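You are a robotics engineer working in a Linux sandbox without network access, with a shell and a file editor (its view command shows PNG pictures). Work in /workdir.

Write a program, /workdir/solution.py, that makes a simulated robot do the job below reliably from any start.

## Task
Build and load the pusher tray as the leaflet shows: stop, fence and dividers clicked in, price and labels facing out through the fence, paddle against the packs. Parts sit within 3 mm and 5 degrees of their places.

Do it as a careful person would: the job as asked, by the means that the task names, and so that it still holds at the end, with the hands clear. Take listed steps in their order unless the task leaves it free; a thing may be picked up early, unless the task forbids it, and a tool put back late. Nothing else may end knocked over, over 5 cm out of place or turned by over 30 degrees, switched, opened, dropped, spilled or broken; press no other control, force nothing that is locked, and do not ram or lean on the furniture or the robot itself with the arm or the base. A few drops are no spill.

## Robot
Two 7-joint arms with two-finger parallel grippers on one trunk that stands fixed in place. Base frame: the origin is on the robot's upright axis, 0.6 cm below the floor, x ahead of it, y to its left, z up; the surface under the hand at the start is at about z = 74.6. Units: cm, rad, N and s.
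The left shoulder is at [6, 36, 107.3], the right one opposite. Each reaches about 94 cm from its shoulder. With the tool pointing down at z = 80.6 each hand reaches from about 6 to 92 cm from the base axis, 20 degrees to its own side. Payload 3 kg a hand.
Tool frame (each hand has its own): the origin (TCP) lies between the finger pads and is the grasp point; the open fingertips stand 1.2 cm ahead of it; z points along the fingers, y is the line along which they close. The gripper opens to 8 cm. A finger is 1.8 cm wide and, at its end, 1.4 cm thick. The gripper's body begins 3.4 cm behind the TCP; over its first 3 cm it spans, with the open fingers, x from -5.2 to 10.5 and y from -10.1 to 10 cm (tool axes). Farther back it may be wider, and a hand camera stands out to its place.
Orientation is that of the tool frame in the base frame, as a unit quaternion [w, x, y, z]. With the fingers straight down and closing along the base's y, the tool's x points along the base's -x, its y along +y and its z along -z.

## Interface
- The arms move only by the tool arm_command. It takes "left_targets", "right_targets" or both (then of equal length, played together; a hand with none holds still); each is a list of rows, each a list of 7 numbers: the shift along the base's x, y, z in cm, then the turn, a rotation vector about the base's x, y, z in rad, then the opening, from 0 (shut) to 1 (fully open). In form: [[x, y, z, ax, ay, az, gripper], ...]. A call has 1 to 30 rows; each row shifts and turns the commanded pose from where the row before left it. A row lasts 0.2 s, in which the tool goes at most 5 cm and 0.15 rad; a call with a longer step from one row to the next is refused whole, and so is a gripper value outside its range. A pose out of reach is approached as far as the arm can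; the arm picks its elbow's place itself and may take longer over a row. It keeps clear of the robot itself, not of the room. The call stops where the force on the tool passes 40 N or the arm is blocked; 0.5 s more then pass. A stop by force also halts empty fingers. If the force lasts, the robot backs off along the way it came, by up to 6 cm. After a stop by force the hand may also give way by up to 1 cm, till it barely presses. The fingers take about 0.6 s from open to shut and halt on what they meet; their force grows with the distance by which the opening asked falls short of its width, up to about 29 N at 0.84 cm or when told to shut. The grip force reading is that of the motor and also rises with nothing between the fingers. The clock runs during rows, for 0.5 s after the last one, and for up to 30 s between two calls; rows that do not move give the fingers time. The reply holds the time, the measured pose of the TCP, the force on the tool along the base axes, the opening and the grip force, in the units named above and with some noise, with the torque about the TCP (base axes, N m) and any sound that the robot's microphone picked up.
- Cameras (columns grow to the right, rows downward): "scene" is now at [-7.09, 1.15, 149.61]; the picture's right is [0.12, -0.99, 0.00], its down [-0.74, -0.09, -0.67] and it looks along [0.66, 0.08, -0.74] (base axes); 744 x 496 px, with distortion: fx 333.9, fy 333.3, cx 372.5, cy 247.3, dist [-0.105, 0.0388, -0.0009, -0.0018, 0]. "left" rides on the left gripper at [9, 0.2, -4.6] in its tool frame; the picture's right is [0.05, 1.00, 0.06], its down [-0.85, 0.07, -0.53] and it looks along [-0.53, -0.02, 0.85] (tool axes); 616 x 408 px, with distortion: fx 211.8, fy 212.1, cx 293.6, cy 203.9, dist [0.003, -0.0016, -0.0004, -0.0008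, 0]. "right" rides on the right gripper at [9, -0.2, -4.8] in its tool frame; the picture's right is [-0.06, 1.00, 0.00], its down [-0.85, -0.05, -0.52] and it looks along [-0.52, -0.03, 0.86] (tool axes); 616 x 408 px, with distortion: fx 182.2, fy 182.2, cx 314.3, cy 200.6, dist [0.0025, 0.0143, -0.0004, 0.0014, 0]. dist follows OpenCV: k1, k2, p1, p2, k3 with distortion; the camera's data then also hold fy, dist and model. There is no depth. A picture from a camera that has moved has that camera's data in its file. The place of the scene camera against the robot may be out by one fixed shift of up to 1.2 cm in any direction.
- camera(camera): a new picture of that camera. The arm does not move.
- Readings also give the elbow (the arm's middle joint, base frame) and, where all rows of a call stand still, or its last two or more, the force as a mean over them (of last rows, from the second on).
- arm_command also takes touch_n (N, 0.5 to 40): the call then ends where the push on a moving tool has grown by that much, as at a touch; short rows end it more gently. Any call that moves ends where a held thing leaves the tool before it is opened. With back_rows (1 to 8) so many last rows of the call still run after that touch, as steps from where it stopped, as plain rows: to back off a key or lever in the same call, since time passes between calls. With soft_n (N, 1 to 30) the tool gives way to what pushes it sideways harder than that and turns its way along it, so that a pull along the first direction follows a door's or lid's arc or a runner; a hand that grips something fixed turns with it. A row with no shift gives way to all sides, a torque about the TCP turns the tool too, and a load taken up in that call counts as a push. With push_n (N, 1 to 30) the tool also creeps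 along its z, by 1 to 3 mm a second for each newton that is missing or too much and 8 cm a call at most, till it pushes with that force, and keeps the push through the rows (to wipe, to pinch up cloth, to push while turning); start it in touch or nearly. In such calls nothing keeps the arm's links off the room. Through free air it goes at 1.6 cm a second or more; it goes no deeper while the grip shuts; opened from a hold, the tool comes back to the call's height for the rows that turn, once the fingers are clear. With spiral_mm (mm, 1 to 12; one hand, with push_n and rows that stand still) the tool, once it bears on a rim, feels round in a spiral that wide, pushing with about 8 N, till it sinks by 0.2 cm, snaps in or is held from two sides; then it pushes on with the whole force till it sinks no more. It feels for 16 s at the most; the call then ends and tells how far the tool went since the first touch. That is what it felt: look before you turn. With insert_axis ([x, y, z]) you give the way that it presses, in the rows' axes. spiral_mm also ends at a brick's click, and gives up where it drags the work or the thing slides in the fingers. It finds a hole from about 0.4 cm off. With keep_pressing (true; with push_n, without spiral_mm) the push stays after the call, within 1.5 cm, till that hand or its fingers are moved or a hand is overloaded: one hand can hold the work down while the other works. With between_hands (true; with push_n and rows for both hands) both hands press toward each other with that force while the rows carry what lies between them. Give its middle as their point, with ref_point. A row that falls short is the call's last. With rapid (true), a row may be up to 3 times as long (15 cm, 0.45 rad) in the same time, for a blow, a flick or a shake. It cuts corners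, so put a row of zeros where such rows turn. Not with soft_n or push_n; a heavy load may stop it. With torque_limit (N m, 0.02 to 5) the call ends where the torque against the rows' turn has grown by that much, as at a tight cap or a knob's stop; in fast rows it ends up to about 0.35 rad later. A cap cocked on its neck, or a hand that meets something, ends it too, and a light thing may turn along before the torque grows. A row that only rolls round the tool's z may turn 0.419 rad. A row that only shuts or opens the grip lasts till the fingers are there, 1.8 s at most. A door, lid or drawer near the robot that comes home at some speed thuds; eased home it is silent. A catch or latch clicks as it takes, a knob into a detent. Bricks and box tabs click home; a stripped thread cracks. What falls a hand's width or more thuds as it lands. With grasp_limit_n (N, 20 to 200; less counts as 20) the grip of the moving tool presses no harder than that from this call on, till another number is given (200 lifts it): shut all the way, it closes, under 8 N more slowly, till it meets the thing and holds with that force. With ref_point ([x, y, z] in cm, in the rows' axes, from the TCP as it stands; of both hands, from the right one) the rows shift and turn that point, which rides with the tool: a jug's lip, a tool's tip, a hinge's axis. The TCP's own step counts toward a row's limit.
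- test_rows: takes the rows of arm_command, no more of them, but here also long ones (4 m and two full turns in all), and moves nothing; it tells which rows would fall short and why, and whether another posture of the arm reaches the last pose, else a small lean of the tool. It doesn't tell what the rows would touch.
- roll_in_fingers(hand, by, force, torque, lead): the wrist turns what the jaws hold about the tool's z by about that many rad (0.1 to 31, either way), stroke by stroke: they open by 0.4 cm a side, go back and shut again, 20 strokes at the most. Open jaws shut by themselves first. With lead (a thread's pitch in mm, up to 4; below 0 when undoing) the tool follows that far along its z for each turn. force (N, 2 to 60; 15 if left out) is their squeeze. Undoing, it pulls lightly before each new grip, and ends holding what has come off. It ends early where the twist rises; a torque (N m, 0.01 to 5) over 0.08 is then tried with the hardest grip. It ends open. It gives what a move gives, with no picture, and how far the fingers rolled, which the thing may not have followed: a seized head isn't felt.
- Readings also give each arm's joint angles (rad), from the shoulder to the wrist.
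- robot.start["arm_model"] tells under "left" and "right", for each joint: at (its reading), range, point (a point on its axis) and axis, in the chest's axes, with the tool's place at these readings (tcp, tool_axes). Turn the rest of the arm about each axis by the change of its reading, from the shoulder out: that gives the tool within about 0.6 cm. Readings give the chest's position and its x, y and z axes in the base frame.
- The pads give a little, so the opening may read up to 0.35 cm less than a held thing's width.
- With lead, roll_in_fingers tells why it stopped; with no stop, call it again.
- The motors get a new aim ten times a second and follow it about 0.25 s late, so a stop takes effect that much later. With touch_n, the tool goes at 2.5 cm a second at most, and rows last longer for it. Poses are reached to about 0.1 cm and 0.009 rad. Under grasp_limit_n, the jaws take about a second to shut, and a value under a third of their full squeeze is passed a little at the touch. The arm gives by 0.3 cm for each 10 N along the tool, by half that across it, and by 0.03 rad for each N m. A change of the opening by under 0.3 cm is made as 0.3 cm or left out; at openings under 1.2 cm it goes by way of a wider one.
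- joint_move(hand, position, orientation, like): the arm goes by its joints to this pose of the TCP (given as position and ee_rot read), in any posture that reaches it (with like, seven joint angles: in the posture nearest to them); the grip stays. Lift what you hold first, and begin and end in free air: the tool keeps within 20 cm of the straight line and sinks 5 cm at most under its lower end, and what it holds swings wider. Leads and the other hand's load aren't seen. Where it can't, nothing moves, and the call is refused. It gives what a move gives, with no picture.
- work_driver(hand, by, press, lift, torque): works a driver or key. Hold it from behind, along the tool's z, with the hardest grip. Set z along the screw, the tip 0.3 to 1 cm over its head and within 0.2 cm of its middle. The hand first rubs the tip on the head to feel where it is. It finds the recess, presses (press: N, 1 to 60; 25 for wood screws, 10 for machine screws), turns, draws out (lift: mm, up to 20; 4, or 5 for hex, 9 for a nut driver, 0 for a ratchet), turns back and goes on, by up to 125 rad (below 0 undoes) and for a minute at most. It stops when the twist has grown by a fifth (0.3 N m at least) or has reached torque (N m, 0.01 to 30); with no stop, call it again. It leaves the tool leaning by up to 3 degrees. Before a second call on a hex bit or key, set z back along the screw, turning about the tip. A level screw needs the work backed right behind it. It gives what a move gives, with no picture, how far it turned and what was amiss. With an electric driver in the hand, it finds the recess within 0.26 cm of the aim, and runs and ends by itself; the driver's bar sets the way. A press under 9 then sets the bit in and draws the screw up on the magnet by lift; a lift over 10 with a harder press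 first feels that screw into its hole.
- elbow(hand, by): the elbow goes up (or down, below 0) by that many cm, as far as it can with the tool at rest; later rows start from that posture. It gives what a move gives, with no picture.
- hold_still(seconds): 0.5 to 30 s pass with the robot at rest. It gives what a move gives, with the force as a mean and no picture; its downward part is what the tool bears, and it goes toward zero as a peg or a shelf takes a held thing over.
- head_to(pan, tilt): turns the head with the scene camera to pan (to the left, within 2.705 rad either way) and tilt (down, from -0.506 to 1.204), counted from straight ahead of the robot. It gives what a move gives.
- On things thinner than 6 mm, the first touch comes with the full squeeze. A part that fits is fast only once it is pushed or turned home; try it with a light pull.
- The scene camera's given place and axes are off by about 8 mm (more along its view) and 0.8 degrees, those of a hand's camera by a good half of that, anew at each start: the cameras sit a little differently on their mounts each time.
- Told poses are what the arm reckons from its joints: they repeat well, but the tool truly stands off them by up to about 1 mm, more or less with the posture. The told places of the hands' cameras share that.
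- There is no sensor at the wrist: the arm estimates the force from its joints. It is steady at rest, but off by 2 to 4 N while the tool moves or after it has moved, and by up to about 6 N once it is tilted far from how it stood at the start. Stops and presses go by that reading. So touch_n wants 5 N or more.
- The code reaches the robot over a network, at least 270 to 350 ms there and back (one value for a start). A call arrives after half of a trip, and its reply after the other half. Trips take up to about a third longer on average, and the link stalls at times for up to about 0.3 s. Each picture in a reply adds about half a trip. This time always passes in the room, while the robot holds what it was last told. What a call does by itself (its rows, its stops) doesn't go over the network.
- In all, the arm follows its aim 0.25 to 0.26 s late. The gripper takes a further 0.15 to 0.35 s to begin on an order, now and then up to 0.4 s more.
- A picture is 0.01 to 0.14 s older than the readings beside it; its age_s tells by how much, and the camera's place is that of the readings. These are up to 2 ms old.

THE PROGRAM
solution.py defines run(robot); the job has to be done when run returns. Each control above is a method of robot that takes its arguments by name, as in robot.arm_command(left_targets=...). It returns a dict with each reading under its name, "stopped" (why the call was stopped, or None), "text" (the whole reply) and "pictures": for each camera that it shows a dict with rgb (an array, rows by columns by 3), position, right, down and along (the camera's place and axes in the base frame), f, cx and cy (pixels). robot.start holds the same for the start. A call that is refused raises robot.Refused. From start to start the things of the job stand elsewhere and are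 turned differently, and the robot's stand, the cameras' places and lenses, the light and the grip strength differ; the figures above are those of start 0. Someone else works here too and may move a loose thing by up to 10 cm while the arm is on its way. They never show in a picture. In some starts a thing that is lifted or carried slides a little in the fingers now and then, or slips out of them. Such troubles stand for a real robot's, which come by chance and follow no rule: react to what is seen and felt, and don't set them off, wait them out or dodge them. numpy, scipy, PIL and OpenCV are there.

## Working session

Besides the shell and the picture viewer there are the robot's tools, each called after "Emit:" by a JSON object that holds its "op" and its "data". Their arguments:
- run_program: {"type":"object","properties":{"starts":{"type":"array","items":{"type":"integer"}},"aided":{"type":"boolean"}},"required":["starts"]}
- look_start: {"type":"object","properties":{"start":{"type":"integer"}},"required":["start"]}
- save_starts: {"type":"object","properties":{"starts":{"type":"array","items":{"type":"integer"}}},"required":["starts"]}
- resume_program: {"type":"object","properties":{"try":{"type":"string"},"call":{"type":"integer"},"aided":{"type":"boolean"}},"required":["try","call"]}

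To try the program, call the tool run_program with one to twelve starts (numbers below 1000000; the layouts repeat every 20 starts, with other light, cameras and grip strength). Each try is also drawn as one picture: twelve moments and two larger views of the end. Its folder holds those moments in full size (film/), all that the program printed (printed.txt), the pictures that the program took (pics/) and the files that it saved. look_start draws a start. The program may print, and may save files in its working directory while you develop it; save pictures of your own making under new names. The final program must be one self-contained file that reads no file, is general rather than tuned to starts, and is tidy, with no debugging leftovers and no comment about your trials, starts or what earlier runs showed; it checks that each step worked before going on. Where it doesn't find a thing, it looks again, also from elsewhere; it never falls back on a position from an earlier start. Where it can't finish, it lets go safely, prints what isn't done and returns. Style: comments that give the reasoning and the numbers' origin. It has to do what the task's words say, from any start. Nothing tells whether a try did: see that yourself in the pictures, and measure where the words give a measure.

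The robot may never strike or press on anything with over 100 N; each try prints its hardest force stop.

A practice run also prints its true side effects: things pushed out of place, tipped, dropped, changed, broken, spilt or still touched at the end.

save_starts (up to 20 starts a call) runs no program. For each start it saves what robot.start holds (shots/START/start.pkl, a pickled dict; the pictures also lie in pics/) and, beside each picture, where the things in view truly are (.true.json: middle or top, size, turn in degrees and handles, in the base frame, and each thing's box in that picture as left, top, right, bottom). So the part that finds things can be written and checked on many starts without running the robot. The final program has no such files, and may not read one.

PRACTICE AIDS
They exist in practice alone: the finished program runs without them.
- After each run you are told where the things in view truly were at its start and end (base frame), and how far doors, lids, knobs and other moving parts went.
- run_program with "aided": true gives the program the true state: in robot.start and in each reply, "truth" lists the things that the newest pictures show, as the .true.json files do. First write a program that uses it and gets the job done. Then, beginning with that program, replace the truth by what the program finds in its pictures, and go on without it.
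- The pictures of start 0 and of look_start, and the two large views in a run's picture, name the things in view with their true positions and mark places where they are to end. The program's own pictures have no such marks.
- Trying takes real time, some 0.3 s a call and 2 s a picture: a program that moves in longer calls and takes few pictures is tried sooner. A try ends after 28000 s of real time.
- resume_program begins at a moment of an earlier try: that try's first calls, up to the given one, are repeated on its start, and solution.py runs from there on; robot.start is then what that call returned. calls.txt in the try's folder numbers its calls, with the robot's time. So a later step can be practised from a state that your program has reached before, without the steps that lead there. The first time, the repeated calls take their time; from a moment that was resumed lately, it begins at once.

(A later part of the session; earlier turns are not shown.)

```bash
cd /workdir && cat src/f_plan.py
```

```text
# ---------------------------------------------------------------------------------------------
# Choosing grasps. A thing that lies on the wrong face, or within the wrong arm's reach, is set
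# down on the way and taken anew; a pack that leaves the hand no room is set aside first.
# ---------------------------------------------------------------------------------------------

FINGERTIP = 1.2     # ahead of the TCP
SLACK = 0.6         # least room between open fingers and a thing, both sides together
RUN_UP = 0.5        # room between the fingertips and what they are about to push
DETOUR = 4.0        # cost of one more move; a barely usable grasp costs about as much

# grasp: the tool's pose in the thing's frame as it lies. hold: the thing's pose in the shut hand.
# taker: the move by which the other hand takes the thing over, if the place is in the air.
Move = collections.namedtuple("Move", "arm grasp hold width place final blockers taker", defaults=(None, False, [], None))


class Grasps:
    """Tool poses in a thing's frame, each with the width between the fingers and a cost."""

    def __init__(self, rows):
        self.tools, self.widths, self.costs = map(np.array, zip(*rows))

    def move(self, arm, number, **more):
        return Move(arm, self.tools[number], inverse(self.tools[number]), self.widths[number])._replace(**more)


def pinches_of(thing):
    """Each pinch of the thing, from all round its closing axis, as far as the thing leaves room."""
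    pad = np.array([(x, 0, z) for x in np.linspace(-0.8, 0.8, 7) for z in np.linspace(-0.4, 1.1, 7)])
    for point, axis, width, cost in thing.kind.pinches:
        width, ahead = width * thing.scale, np.roll(axis, 1)
        tools = [thing.sized(pose(point, np.c_[np.cross(y, ahead), y, ahead])) @ turn(angle * Y)
                 for y in (axis, -axis) for angle in np.arange(0, 360, 5) * DEG]
        # The hand has to stay clear of the thing's other parts even if it comes 2 mm off.
        centres, radii = hand_balls([T @ shift(x, 0, 0.15) for T in tools for x in (-0.15, 0.15)], width + 0.2)
        for tool, gap in zip(tools, (thing.body.gap(centres) - radii).reshape(len(tools), -1).min(axis=1)):
            covered = (thing.body.gap(carry(tool, pad + (width / 2 - 0.05) * Y)) < 0).mean() if gap > 0.03 else 0
            if covered > 0.2:
                yield tool, width, cost + (1 - covered) ** 2


def presses_on(spot, angles=range(0, 360, 15), leans=range(-30, 31, 10)):
    """Poses of the shut hand with its fingertips on a spot, given as a pose whose z points out of the thing."""
    return Grasps((spot @ turn(angle * DEG * Z) @ DOWN @ turn(lean * DEG * Y) @ shift(0.8 * np.sign(lean), 0, -FINGERTIP),
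                   0, abs(lean) / 8) for angle in angles for lean in leans)


def pushes_on(paddle, point):
    """Poses of the shut hand with its fingertips RUN_UP before or behind a point of the paddle."""
    spot, side = paddle.sized(pose(point)), np.sign(point[0])
    for lean, roll, way in itertools.product(np.arange(0, 41, 5) * DEG, np.arange(-20, 21, 5) * DEG, TWO_WAYS):
        # The two fingertips together are 1.8 cm long and 2.8 cm wide.
        tool = (spot @ shift(z=1.5 * abs(roll)) @ turn(roll * X) @ turn(side * lean * Y)
                @ shift(0.9 * side, 0, FINGERTIP) @ way @ DOWN)
        centres, radii = hand_balls(tool, 0)
        if (paddle.body.gap(centres) - radii - 0.2 * (radii > 1.2)).min() > -0.1:
            yield shift(side * RUN_UP) @ tool, 0, 12 * abs(roll)


def grasp_costs(room, thing, grasps, places, movable=(), wanted=True, slant=0.4):
    """Cost of each grasp (place by arm by grasp) with the thing at each place; infinite where it can't be.

    slant is the sine of the angle by which the fingers may close off the level; at 1 the hand may point anywhere.
    """
    tools = np.reshape(places, (-1, 1, 4, 4)) @ grasps.tools
    costs = np.full((len(places), 2, len(grasps.tools)), np.inf)
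    lean, off_level = np.arccos(np.clip(-tools[..., 2, 2], -1, 1)), abs(tools[..., 2, 1])
    place, grasp = np.nonzero(wanted & ((lean < 73 * DEG) & (off_level < slant) | (slant == 1)))
    centres, radii = hand_balls(tools[place, grasp], grasps.widths[grasp] + SLACK)
    over_table = (centres[..., 2] - radii).min(axis=1) - room.table
    usable = over_table > (-0.2 if thing.kind is DIVIDER else 0.1)     # beside a divider, the fingers feel for it
    gaps = np.zeros(len(place))
    others = room.besides(thing) if room.holder(thing) else room.things
    gaps[usable] = room.gaps_to([t for t in others if t not in (thing, *movable)], centres[usable], radii)
    usable &= gaps > 0.05
    if not usable.any():
        return costs
    place, grasp, centres = place[usable], grasp[usable], centres[usable]
    base = grasps.costs[grasp] + lean[place, grasp] ** 2 + 0.3 / (gaps[usable] + 0.1) + 0.1 / np.maximum(over_table[usable], 0.1)
    for other in movable:
        gaps = room.gaps_to([other], centres, radii)
        base += np.where(gaps < BRUSHING, 1.5 * DETOUR, 0.2 * (FAR - gaps))
    for number, arm in enumerate(room.arms):
        joints, strain = arm.postures(tools[place, grasp])
        links, sizes = arm.balls(tools[place, grasp], joints, 0)
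        links, sizes = links[:, len(radii):], sizes[len(radii):]
        gaps = np.minimum(room.gaps_to(room.things, links, sizes), (links[..., 2] - sizes).min(axis=1) - room.table)
        for T in arm.shunned:       # what went wrong once is not tried again while there is another way
            strain += 2 * (np.linalg.norm((tools[place, grasp] - T) * [3, 3, 3, 1], axis=(1, 2)) < 1)
        costs[place, number, grasp] = np.where(gaps > 1, base + 1.5 * strain, np.inf)
    return costs


def ways_to_take(thing):
    """How the thing may be taken to lie, in its own frame, and at what cost."""
    yield from ((way, 0) for way in thing.kind.ways)
    if thing.kind is CARD:
        # At the very end of the arm's reach the hand has to lean across the card. The fingers
        # then tip the card, and its light holder rocks a little till the card is out.
        pinch = thing.sized(pose(CARD.pinches[0][0]))
        for angle in (-20, -15, -10, -5, 5, 10, 15, 20):
            yield pinch @ turn(angle * DEG * X) @ inverse(pinch), abs(angle) * DETOUR / 5


def plan(room, thing, goals, drawbacks=0, movable=()):
    """The next move on the cheapest way that takes the thing to one of the goals, each with its drawback; or None."""
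    holder = room.holder(thing)
    rows = list(pinches_of(thing))
    grasps = Grasps(rows + [(inverse(holder.hold), holder.width, 0)] if holder else rows)
    ways, extra = map(np.array, zip(*ways_to_take(thing)))
    if holder:
        take = np.full((1, 2, len(grasps.tools)), np.inf)
        take[0, room.arms.index(holder), -1] = 0
    else:
        take = grasp_costs(room, thing, grasps, thing.pose @ ways, movable, slant=0.9) + extra[:, None, None]

    places = goals
    onward = put = grasp_costs(room, thing, grasps, goals, movable) + np.reshape(drawbacks, (-1, 1, 1))
    # A single stop needs only the grasps that work at either end; more stops need them all.
    at_ends = np.isfinite(np.concatenate([take, put])).any(axis=(0, 1))
    for stops, wanted, worth in ((1, at_ends, DETOUR), (3, True, 3 * DETOUR)) if thing.kind is not CARD else ():
        if (take.min(axis=0) + onward.min(axis=0, initial=np.inf)).min() > take.min() + put.min(initial=np.inf) + worth:
            rests = room.resting_places(thing)
            there = grasp_costs(room, thing, grasps, rests, movable, wanted)
            if holder and np.isinf(there[..., -1]).all():
                # It has slid so that the hand would meet the table first: it is let go from just above.
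                held = np.arange(len(grasps.tools)) == len(rows)
                there = np.minimum(there, grasp_costs(room, thing, grasps, up(1.5, np.array(rests)), movable, held))
            places, onward = goals + rests, put
            for _ in range(stops):
                remaining = (there + onward.min(axis=0)).min(axis=(1, 2)) + DETOUR
                onward = np.concatenate([put, there + remaining[:, None, None]])

    total = take.min(axis=0) + onward.min(axis=0, initial=np.inf)
    if np.isinf(total.min()):
        return plan_handover(room, thing, grasps, take[0], put.min(axis=0, initial=np.inf))
    arm, grasp = np.unravel_index(total.argmin(), total.shape)
    way, place, tool = ways[take[:, arm, grasp].argmin()], onward[:, arm, grasp].argmin(), grasps.tools[grasp]
    hand = hand_balls([thing.pose @ way @ tool, places[place] @ tool], grasps.widths[grasp] + SLACK)
    plan.cost = (total.min(), take[:, arm, grasp].min())  # DEV
    return grasps.move(room.arms[arm], grasp, grasp=way @ tool, place=places[place], final=place < len(goals),
                       blockers=room.blockers(movable, hand))


def plan_handover(room, thing, grasps, take, put):
    """A divider on its side can't be turned up on the table: one hand holds it up, and the other takes it."""
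    gives, gets = [np.isfinite(costs).any(axis=0) for costs in (take, put)]
    if thing.kind is not DIVIDER or not gives.any() or not gets.any():
        return None
    places = [shift(46, y, room.table + 25) @ turn(angle * DEG * Z) for y in (-8, 8) for angle in range(0, 360, 30)]
    give = (take + grasp_costs(room, thing, grasps, places, (), gives, slant=1))[..., gives]
    get = (put + grasp_costs(room, thing, grasps, places, (), gets))[..., gets]
    takers = hand_balls(grasps.tools[gets], 3)
    clear = [gaps_between(*takers, *hand_balls(tool, OPEN)) > PASSING for tool in grasps.tools[gives]]
    total = give[..., None] + get[:, ::-1, None] + np.where(clear, 0, np.inf)
    for _ in range(600):
        place, number, first, second = np.unravel_index(total.argmin(), total.shape)
        if np.isinf(total.min()):
            break
        plan.cost = (total.min(), 0)  # DEV
        moves = [grasps.move(room.arms[number], np.flatnonzero(gives)[first], place=places[place]),
                 grasps.move(room.arms[1 - number], np.flatnonzero(gets)[second], place=places[place])]
        balls = [m.arm.balls(m.place @ m.grasp, m.arm.postures(m.place @ m.grasp)[0], m.width) for m in moves]
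        if gaps_between(*balls[0], *balls[1]) > PASSING:
            return moves[0]._replace(taker=moves[1])
        total[place, number, first] = np.inf
    return None


def nudges(room, thing):
    """How fingertips on a thing's top can move it, as (their poses in a frame, that frame's path, drawback)."""
    if thing.kind is PACK and abs(thing.pose[2, 1]) > 0.8:
        # On its face a pack is too wide for the jaws, but fingertips can roll it over a long edge till it tips, at
        # about 60 degrees. Its foot skids once the push is 19 degrees off upright. So the tips bear first with their
        # outer side, where the edge's rounding of 0.7 begins, and then with their inner side; at last they go straight down.
        upward, half = np.sign(thing.pose[2, 1]) * Y, thing.body.high - thing.body.middle
        for outward in (X, -X):
            edge, path = thing.pose @ pose(thing.body.middle + half * (outward - upward) - 0.7 * outward,
                                           np.c_[outward, np.cross(upward, outward), upward]), []
            for angle in np.arange(0, (57, 49)[len(room.stuck[thing]) % 2], 8) * DEG:     # every other time, farther
                ahead = np.clip(angle, 8 * DEG, 24 * DEG) - angle
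                side = shift(0.9 * np.sign(ahead))
                path.append(edge @ turn(angle * Y) @ shift(-0.9, 0, 2 * half[1]) @ side @ turn(ahead * Y) @ inverse(side))
            yield presses_on(np.eye(4), (0, 180), (0,)), path + [up(-far, path[-1]) for far in (0.7, 1.4, 2.1)], 0
    heights = carry(thing.pose, thing.body.corners)[:, 2]
    top, drags = np.r_[thing.middle[:2], heights.max()], []
    lengths = (4,) if room.propped(thing, room.besides(thing)) else (4, 8, 14, 20)      # what it lies on may come along
    for angle, length in itertools.product(np.arange(0, 360, 10) * DEG, lengths):
        path = [pose(turn(angle * Z)[:3, 0] * far) @ thing.pose for far in np.linspace(0, length, 8)]
        end = carry(path[-1], thing.body.middle)
        gaps, overhang = room.gaps_at(thing, path), room.overhang(end)
        if gaps.min() > min(gaps[0], 0.4) - 0.15 and overhang < max(room.overhang(thing.middle) - 2, -1.5):
            # A hand can turn most freely about half a metre from its shoulder.
            stretch = abs(min(np.linalg.norm((end - arm.shoulder)[:2]) for arm in room.arms) - 50) / 3
            in_vain = sum(max(0, 10 - np.linalg.norm(end - spot)) for spot in room.stuck[thing])
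            drags.append((path, 4 * DETOUR + room.crowding(thing, path[-1]) - gaps[-1] + max(overhang, 0) + stretch + in_vain))
    for path, drawback in sorted(drags, key=lambda drag: drag[1])[:12]:
        yield presses_on(inverse(thing.pose) @ pose(top), leans=range(-45, 46, 15)), path, drawback


def card_costs(room, card, places, goal):
    """For each place of the card, the cost of taking it to the goal in one move, packs aside."""
    grasps, packs = Grasps(pinches_of(card)), room.of_kind(PACK)
    costs = grasp_costs(room, card, grasps, places, packs) + grasp_costs(room, card, grasps, [goal], packs)
    return costs.min(axis=(1, 2))


def within_one_reach(room, card, goal):
    return np.isfinite(card_costs(room, card, [card.pose @ way for way, _ in ways_to_take(card)], goal)).any()


def handing_places(room, card, goal):
    """Places for the card's holder from which one hand can take the card to the goal, with their costs."""
    places = room.resting_places(card.base)
    return places, card_costs(room, card, [T @ inverse(card.base.pose) @ card.pose for T in places], goal)
```

```bash
cd /workdir && cp solution.py tmp/before_wrap.py && sed -n '180,185p;233,237p;319,323p;412,416p;424,428p' src/c_vision.py; echo ----; sed -n '184,191p' src/d_arm.py; echo ----; sed -n '86,91p;208,221p;236,250p;266,288p;322,331p;360,364p;390,394p' src/g_eyes.py
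```

```text
        slope = np.linalg.norm(profile[:, 5:-3] - profile[:, 3:-5], axis=2)
        before, peak, after = slope[:, :-2], slope[:, 1:-1], slope[:, 2:]
        far = np.linalg.norm(points - view.eye, axis=1, keepdims=True)
        trust = (peak >= before) * (peak > after) * (sample(view.depth, strip[:, 5:-5, 2], cv2.INTER_NEAREST) > far) * 1.0
        if thing.kind.plain:
            weights, _, full = COLOURS[thing.kind.colour][0]
    for reach in reaches:
        # Fixtures are fitted as one with the thing; else their strong edges may be taken for its faint ones.
        wholes = {piece: t for t in things for piece in [t] + [part.moved(t.pose @ T) for part, T in t.fixtures.items()]}
        found = {(view, piece): Edges(view, piece, [*others, *wholes], reach) for view in views for piece in wholes}
        rows = [np.zeros((0, size))]
            shown &= sample(view.outline(others), view.project(np.array(patches))).max(axis=0) == 0
            shown &= abs(sight[2] * thing.pose[2, 2]) < 0.9 * abs(towards)
        if shown.mean() > (0.18 if thing.kind is CARD else 0.5) and (towards if thing.kind is PACK else abs(towards)) > 0.45:
            here, flipped = [np.median(tint(mark.weights, sample(view.rgb, view.project(patch[shown])))) / mark.contrast
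                             for patch in patches]
        fit({thing: freedom}, views, others, reaches)
    thing.merit = (thing.support + agreement(thing, views, others)) / 2
    if thing.kind.mark and (thing.kind is not PACK or thing.pose[2, 2] > 0.7):      # a pack's foot can pass for its flap
        thing.merit += 0.1 * (facing(thing, views, others) - 0.5)
    return thing
    for spot in likely_spots(thing, height, area, views, others):
        near = best_views(spot + height * Z, views)
        candidates += [measure(thing.moved(T), near, others, freedom) for T in guesses(thing, rests, spot, near, others)]
    return ranked(candidates)

----
    def go(self, *poses, pace=1.0, **options):
        """Move through the poses at that share of full speed. Tells why it stopped early, if it did."""
        rows = self.rows(poses, pace)
        for first in range(0, len(rows), ROWS):
            stopped = self.take_in(self.robot.arm_command(**{self.name + "_targets": rows[first:first + ROWS]}, **options))
            if stopped:
                return stopped
        self.aim = poses[-1]
----
        self.room.park(self.room.other(arm))
        views = []
        for point, bearing, elevation, distance in sights:
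            out = point - arm.shoulder
            views.append(self.look(arm, point, [np.arctan2(out[1], out[0]) + bearing * DEG * arm.side], elevation, distance))
        return [view for view in views if view]
                    found.append(candidate)
        if fallen and thing.kind is not TRACK:
            raised = [candidate for rest in rests for candidate in find(thing, [rest], area + LOW * Z, views, others)]
            for candidate in ranked(found)[:5] + ranked(raised)[:3]:
                for start in (candidate, tumbled(candidate, views, others)):
                    tilted = measure(start, views, others, ANYHOW)
                    tilted.merit -= 0.03 if room.propped(tilted, others) else 0.2   # a freer fit is always a little better
                    found.append(tilted)
        for candidate in found:     # what fell may have gone into a socket, which the shapes leave out
            candidate.merit -= room.clashes(candidate, others) * (0.08 if fallen else 1)
            candidate.merit += 0.02 * fallen * candidate.pose[2, :3] @ thing.pose[2, :3]     # in doubt, the same side is up
        best = next((candidate for candidate in ranked(found) if candidate.support > 0.3), None)    # colour alone deceives
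        note("search", thing, best)  # DEV
        if not best or best.merit < least:
        else:
            freedom = ON_TABLE
        # A pack's label, tub and flange have edges some millimetres apart, on any of which a fit can catch.
        offsets = [(0, 0)] + [(0.5, 0), (-0.5, 0), (0, 0.35), (0, -0.35)] * (thing.kind is PACK)
        others, reaches = [t for t in self.room.things if t is not thing], (6, 4, 3, 2) if thing.base else (10, 6, 4, 3, 2)
        seen = ranked(measure(thing.moved(thing.pose @ shift(*by)), views, others, freedom, reaches) for by in offsets)[0]
        if thing.kind is TRACK and seen.support < 0.76:     # its long edges also fit if it has slid along itself
            slid = ranked(measure(seen.moved(seen.pose @ shift(x)), views, self.room.besides(thing))
                          for x in np.arange(-9, 9.1, 1.5))[0]
            seen = slid if slid.merit > seen.merit + 0.04 and apart(slid.pose, seen.pose)[0] > 0.3 else seen
        note("confirm", thing, seen, seen.merit, facing(seen, views, self.room.besides(thing)))  # DEV
        if seen.support < SUPPORTED or thing.kind is SPRING and thing.base and covering(seen, views, self.room.besides(thing)) < 0:
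            return False
        self.room.move(thing, seen.pose)
        return True

        Gives the views in which it was found.
        """
        around = np.r_[thing.middle[:2], self.room.table + 2]
        for round_ in range(4):
            if round_ < 2:
                views = self.sweep(self.nearer_arm(around), [(around, bearing + 40 * round_, elevation, 28) for bearing, elevation
                                                             in ((-60, 50), (0, 85), (0, 42), (60, 50))])
                area = self.area(around, 18, 18)
            else:
                views, area = self.views_of_table(round_ - 2), self.area(self.room.track.middle, 34, 56)
            if not views:
                continue
            if thing.base:
                near, carrier = best_views(thing.middle, views), thing.carrier
                if (self.confirm(carrier, near) or self.search(carrier, area, views)) and self.confirm(thing, near):
                    return views
            # Of the spring's colour there is only its hub to see.
            if self.search(thing, area, views, fallen=True, least=FOUND - 0.08 * (thing.kind is SPRING) - 0.02 * round_):
                return views
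            if self.search_nests(thing, views):
                return views
        raise Trouble(f"the {thing.kind.name} is nowhere to be seen")

    def read_mark(self, thing):
        """Look from low down at a face of the standing card or fence, to see how it is turned. Tells whether it is there."""
        arm, normal = self.nearer_arm(thing.middle), thing.pose[:3, :3] @ thing.kind.mark.normal
        self.room.park(self.room.other(arm))
        bearings = np.arctan2(normal[1], normal[0]) + np.array([0, np.pi])
        for _ in range(3):
            view = self.look(arm, carry(thing.pose, thing.look.points[::6]), bearings, 40 if thing.kind is CARD else 30, 18)
            if not view or not self.confirm(thing, [view]):
                return False
        """A copy of the load where it best fits the views if it has slid away from the unmoved pose."""
        load = arm.load
        turned = [arm.pose @ turn(angle * (load.kind is not SPRING) * Y) @ arm.hold for angle in np.arange(-15, 16) * 6 * DEG]
        # Its colour finds it from far off; its edges, from within half a centimetre.
        offsets = lattice(3, 0, 3) @ arm.pose[:3, :3].T
            if count == 3 or seen.support > 0.52 and (lead > 0.1 or lead < -0.1 and count > 1):
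                break
            views += [new for new in self.watch(arm, load, views) if all(apart(new.pose, old.pose)[0] > 2 for old in views)]
        seen, track = self.fit_load(arm, seen.pose, 0.15, views, with_track)
        note("load", load, seen, unmoved.support, track.support if with_track else 0)  # DEV
```

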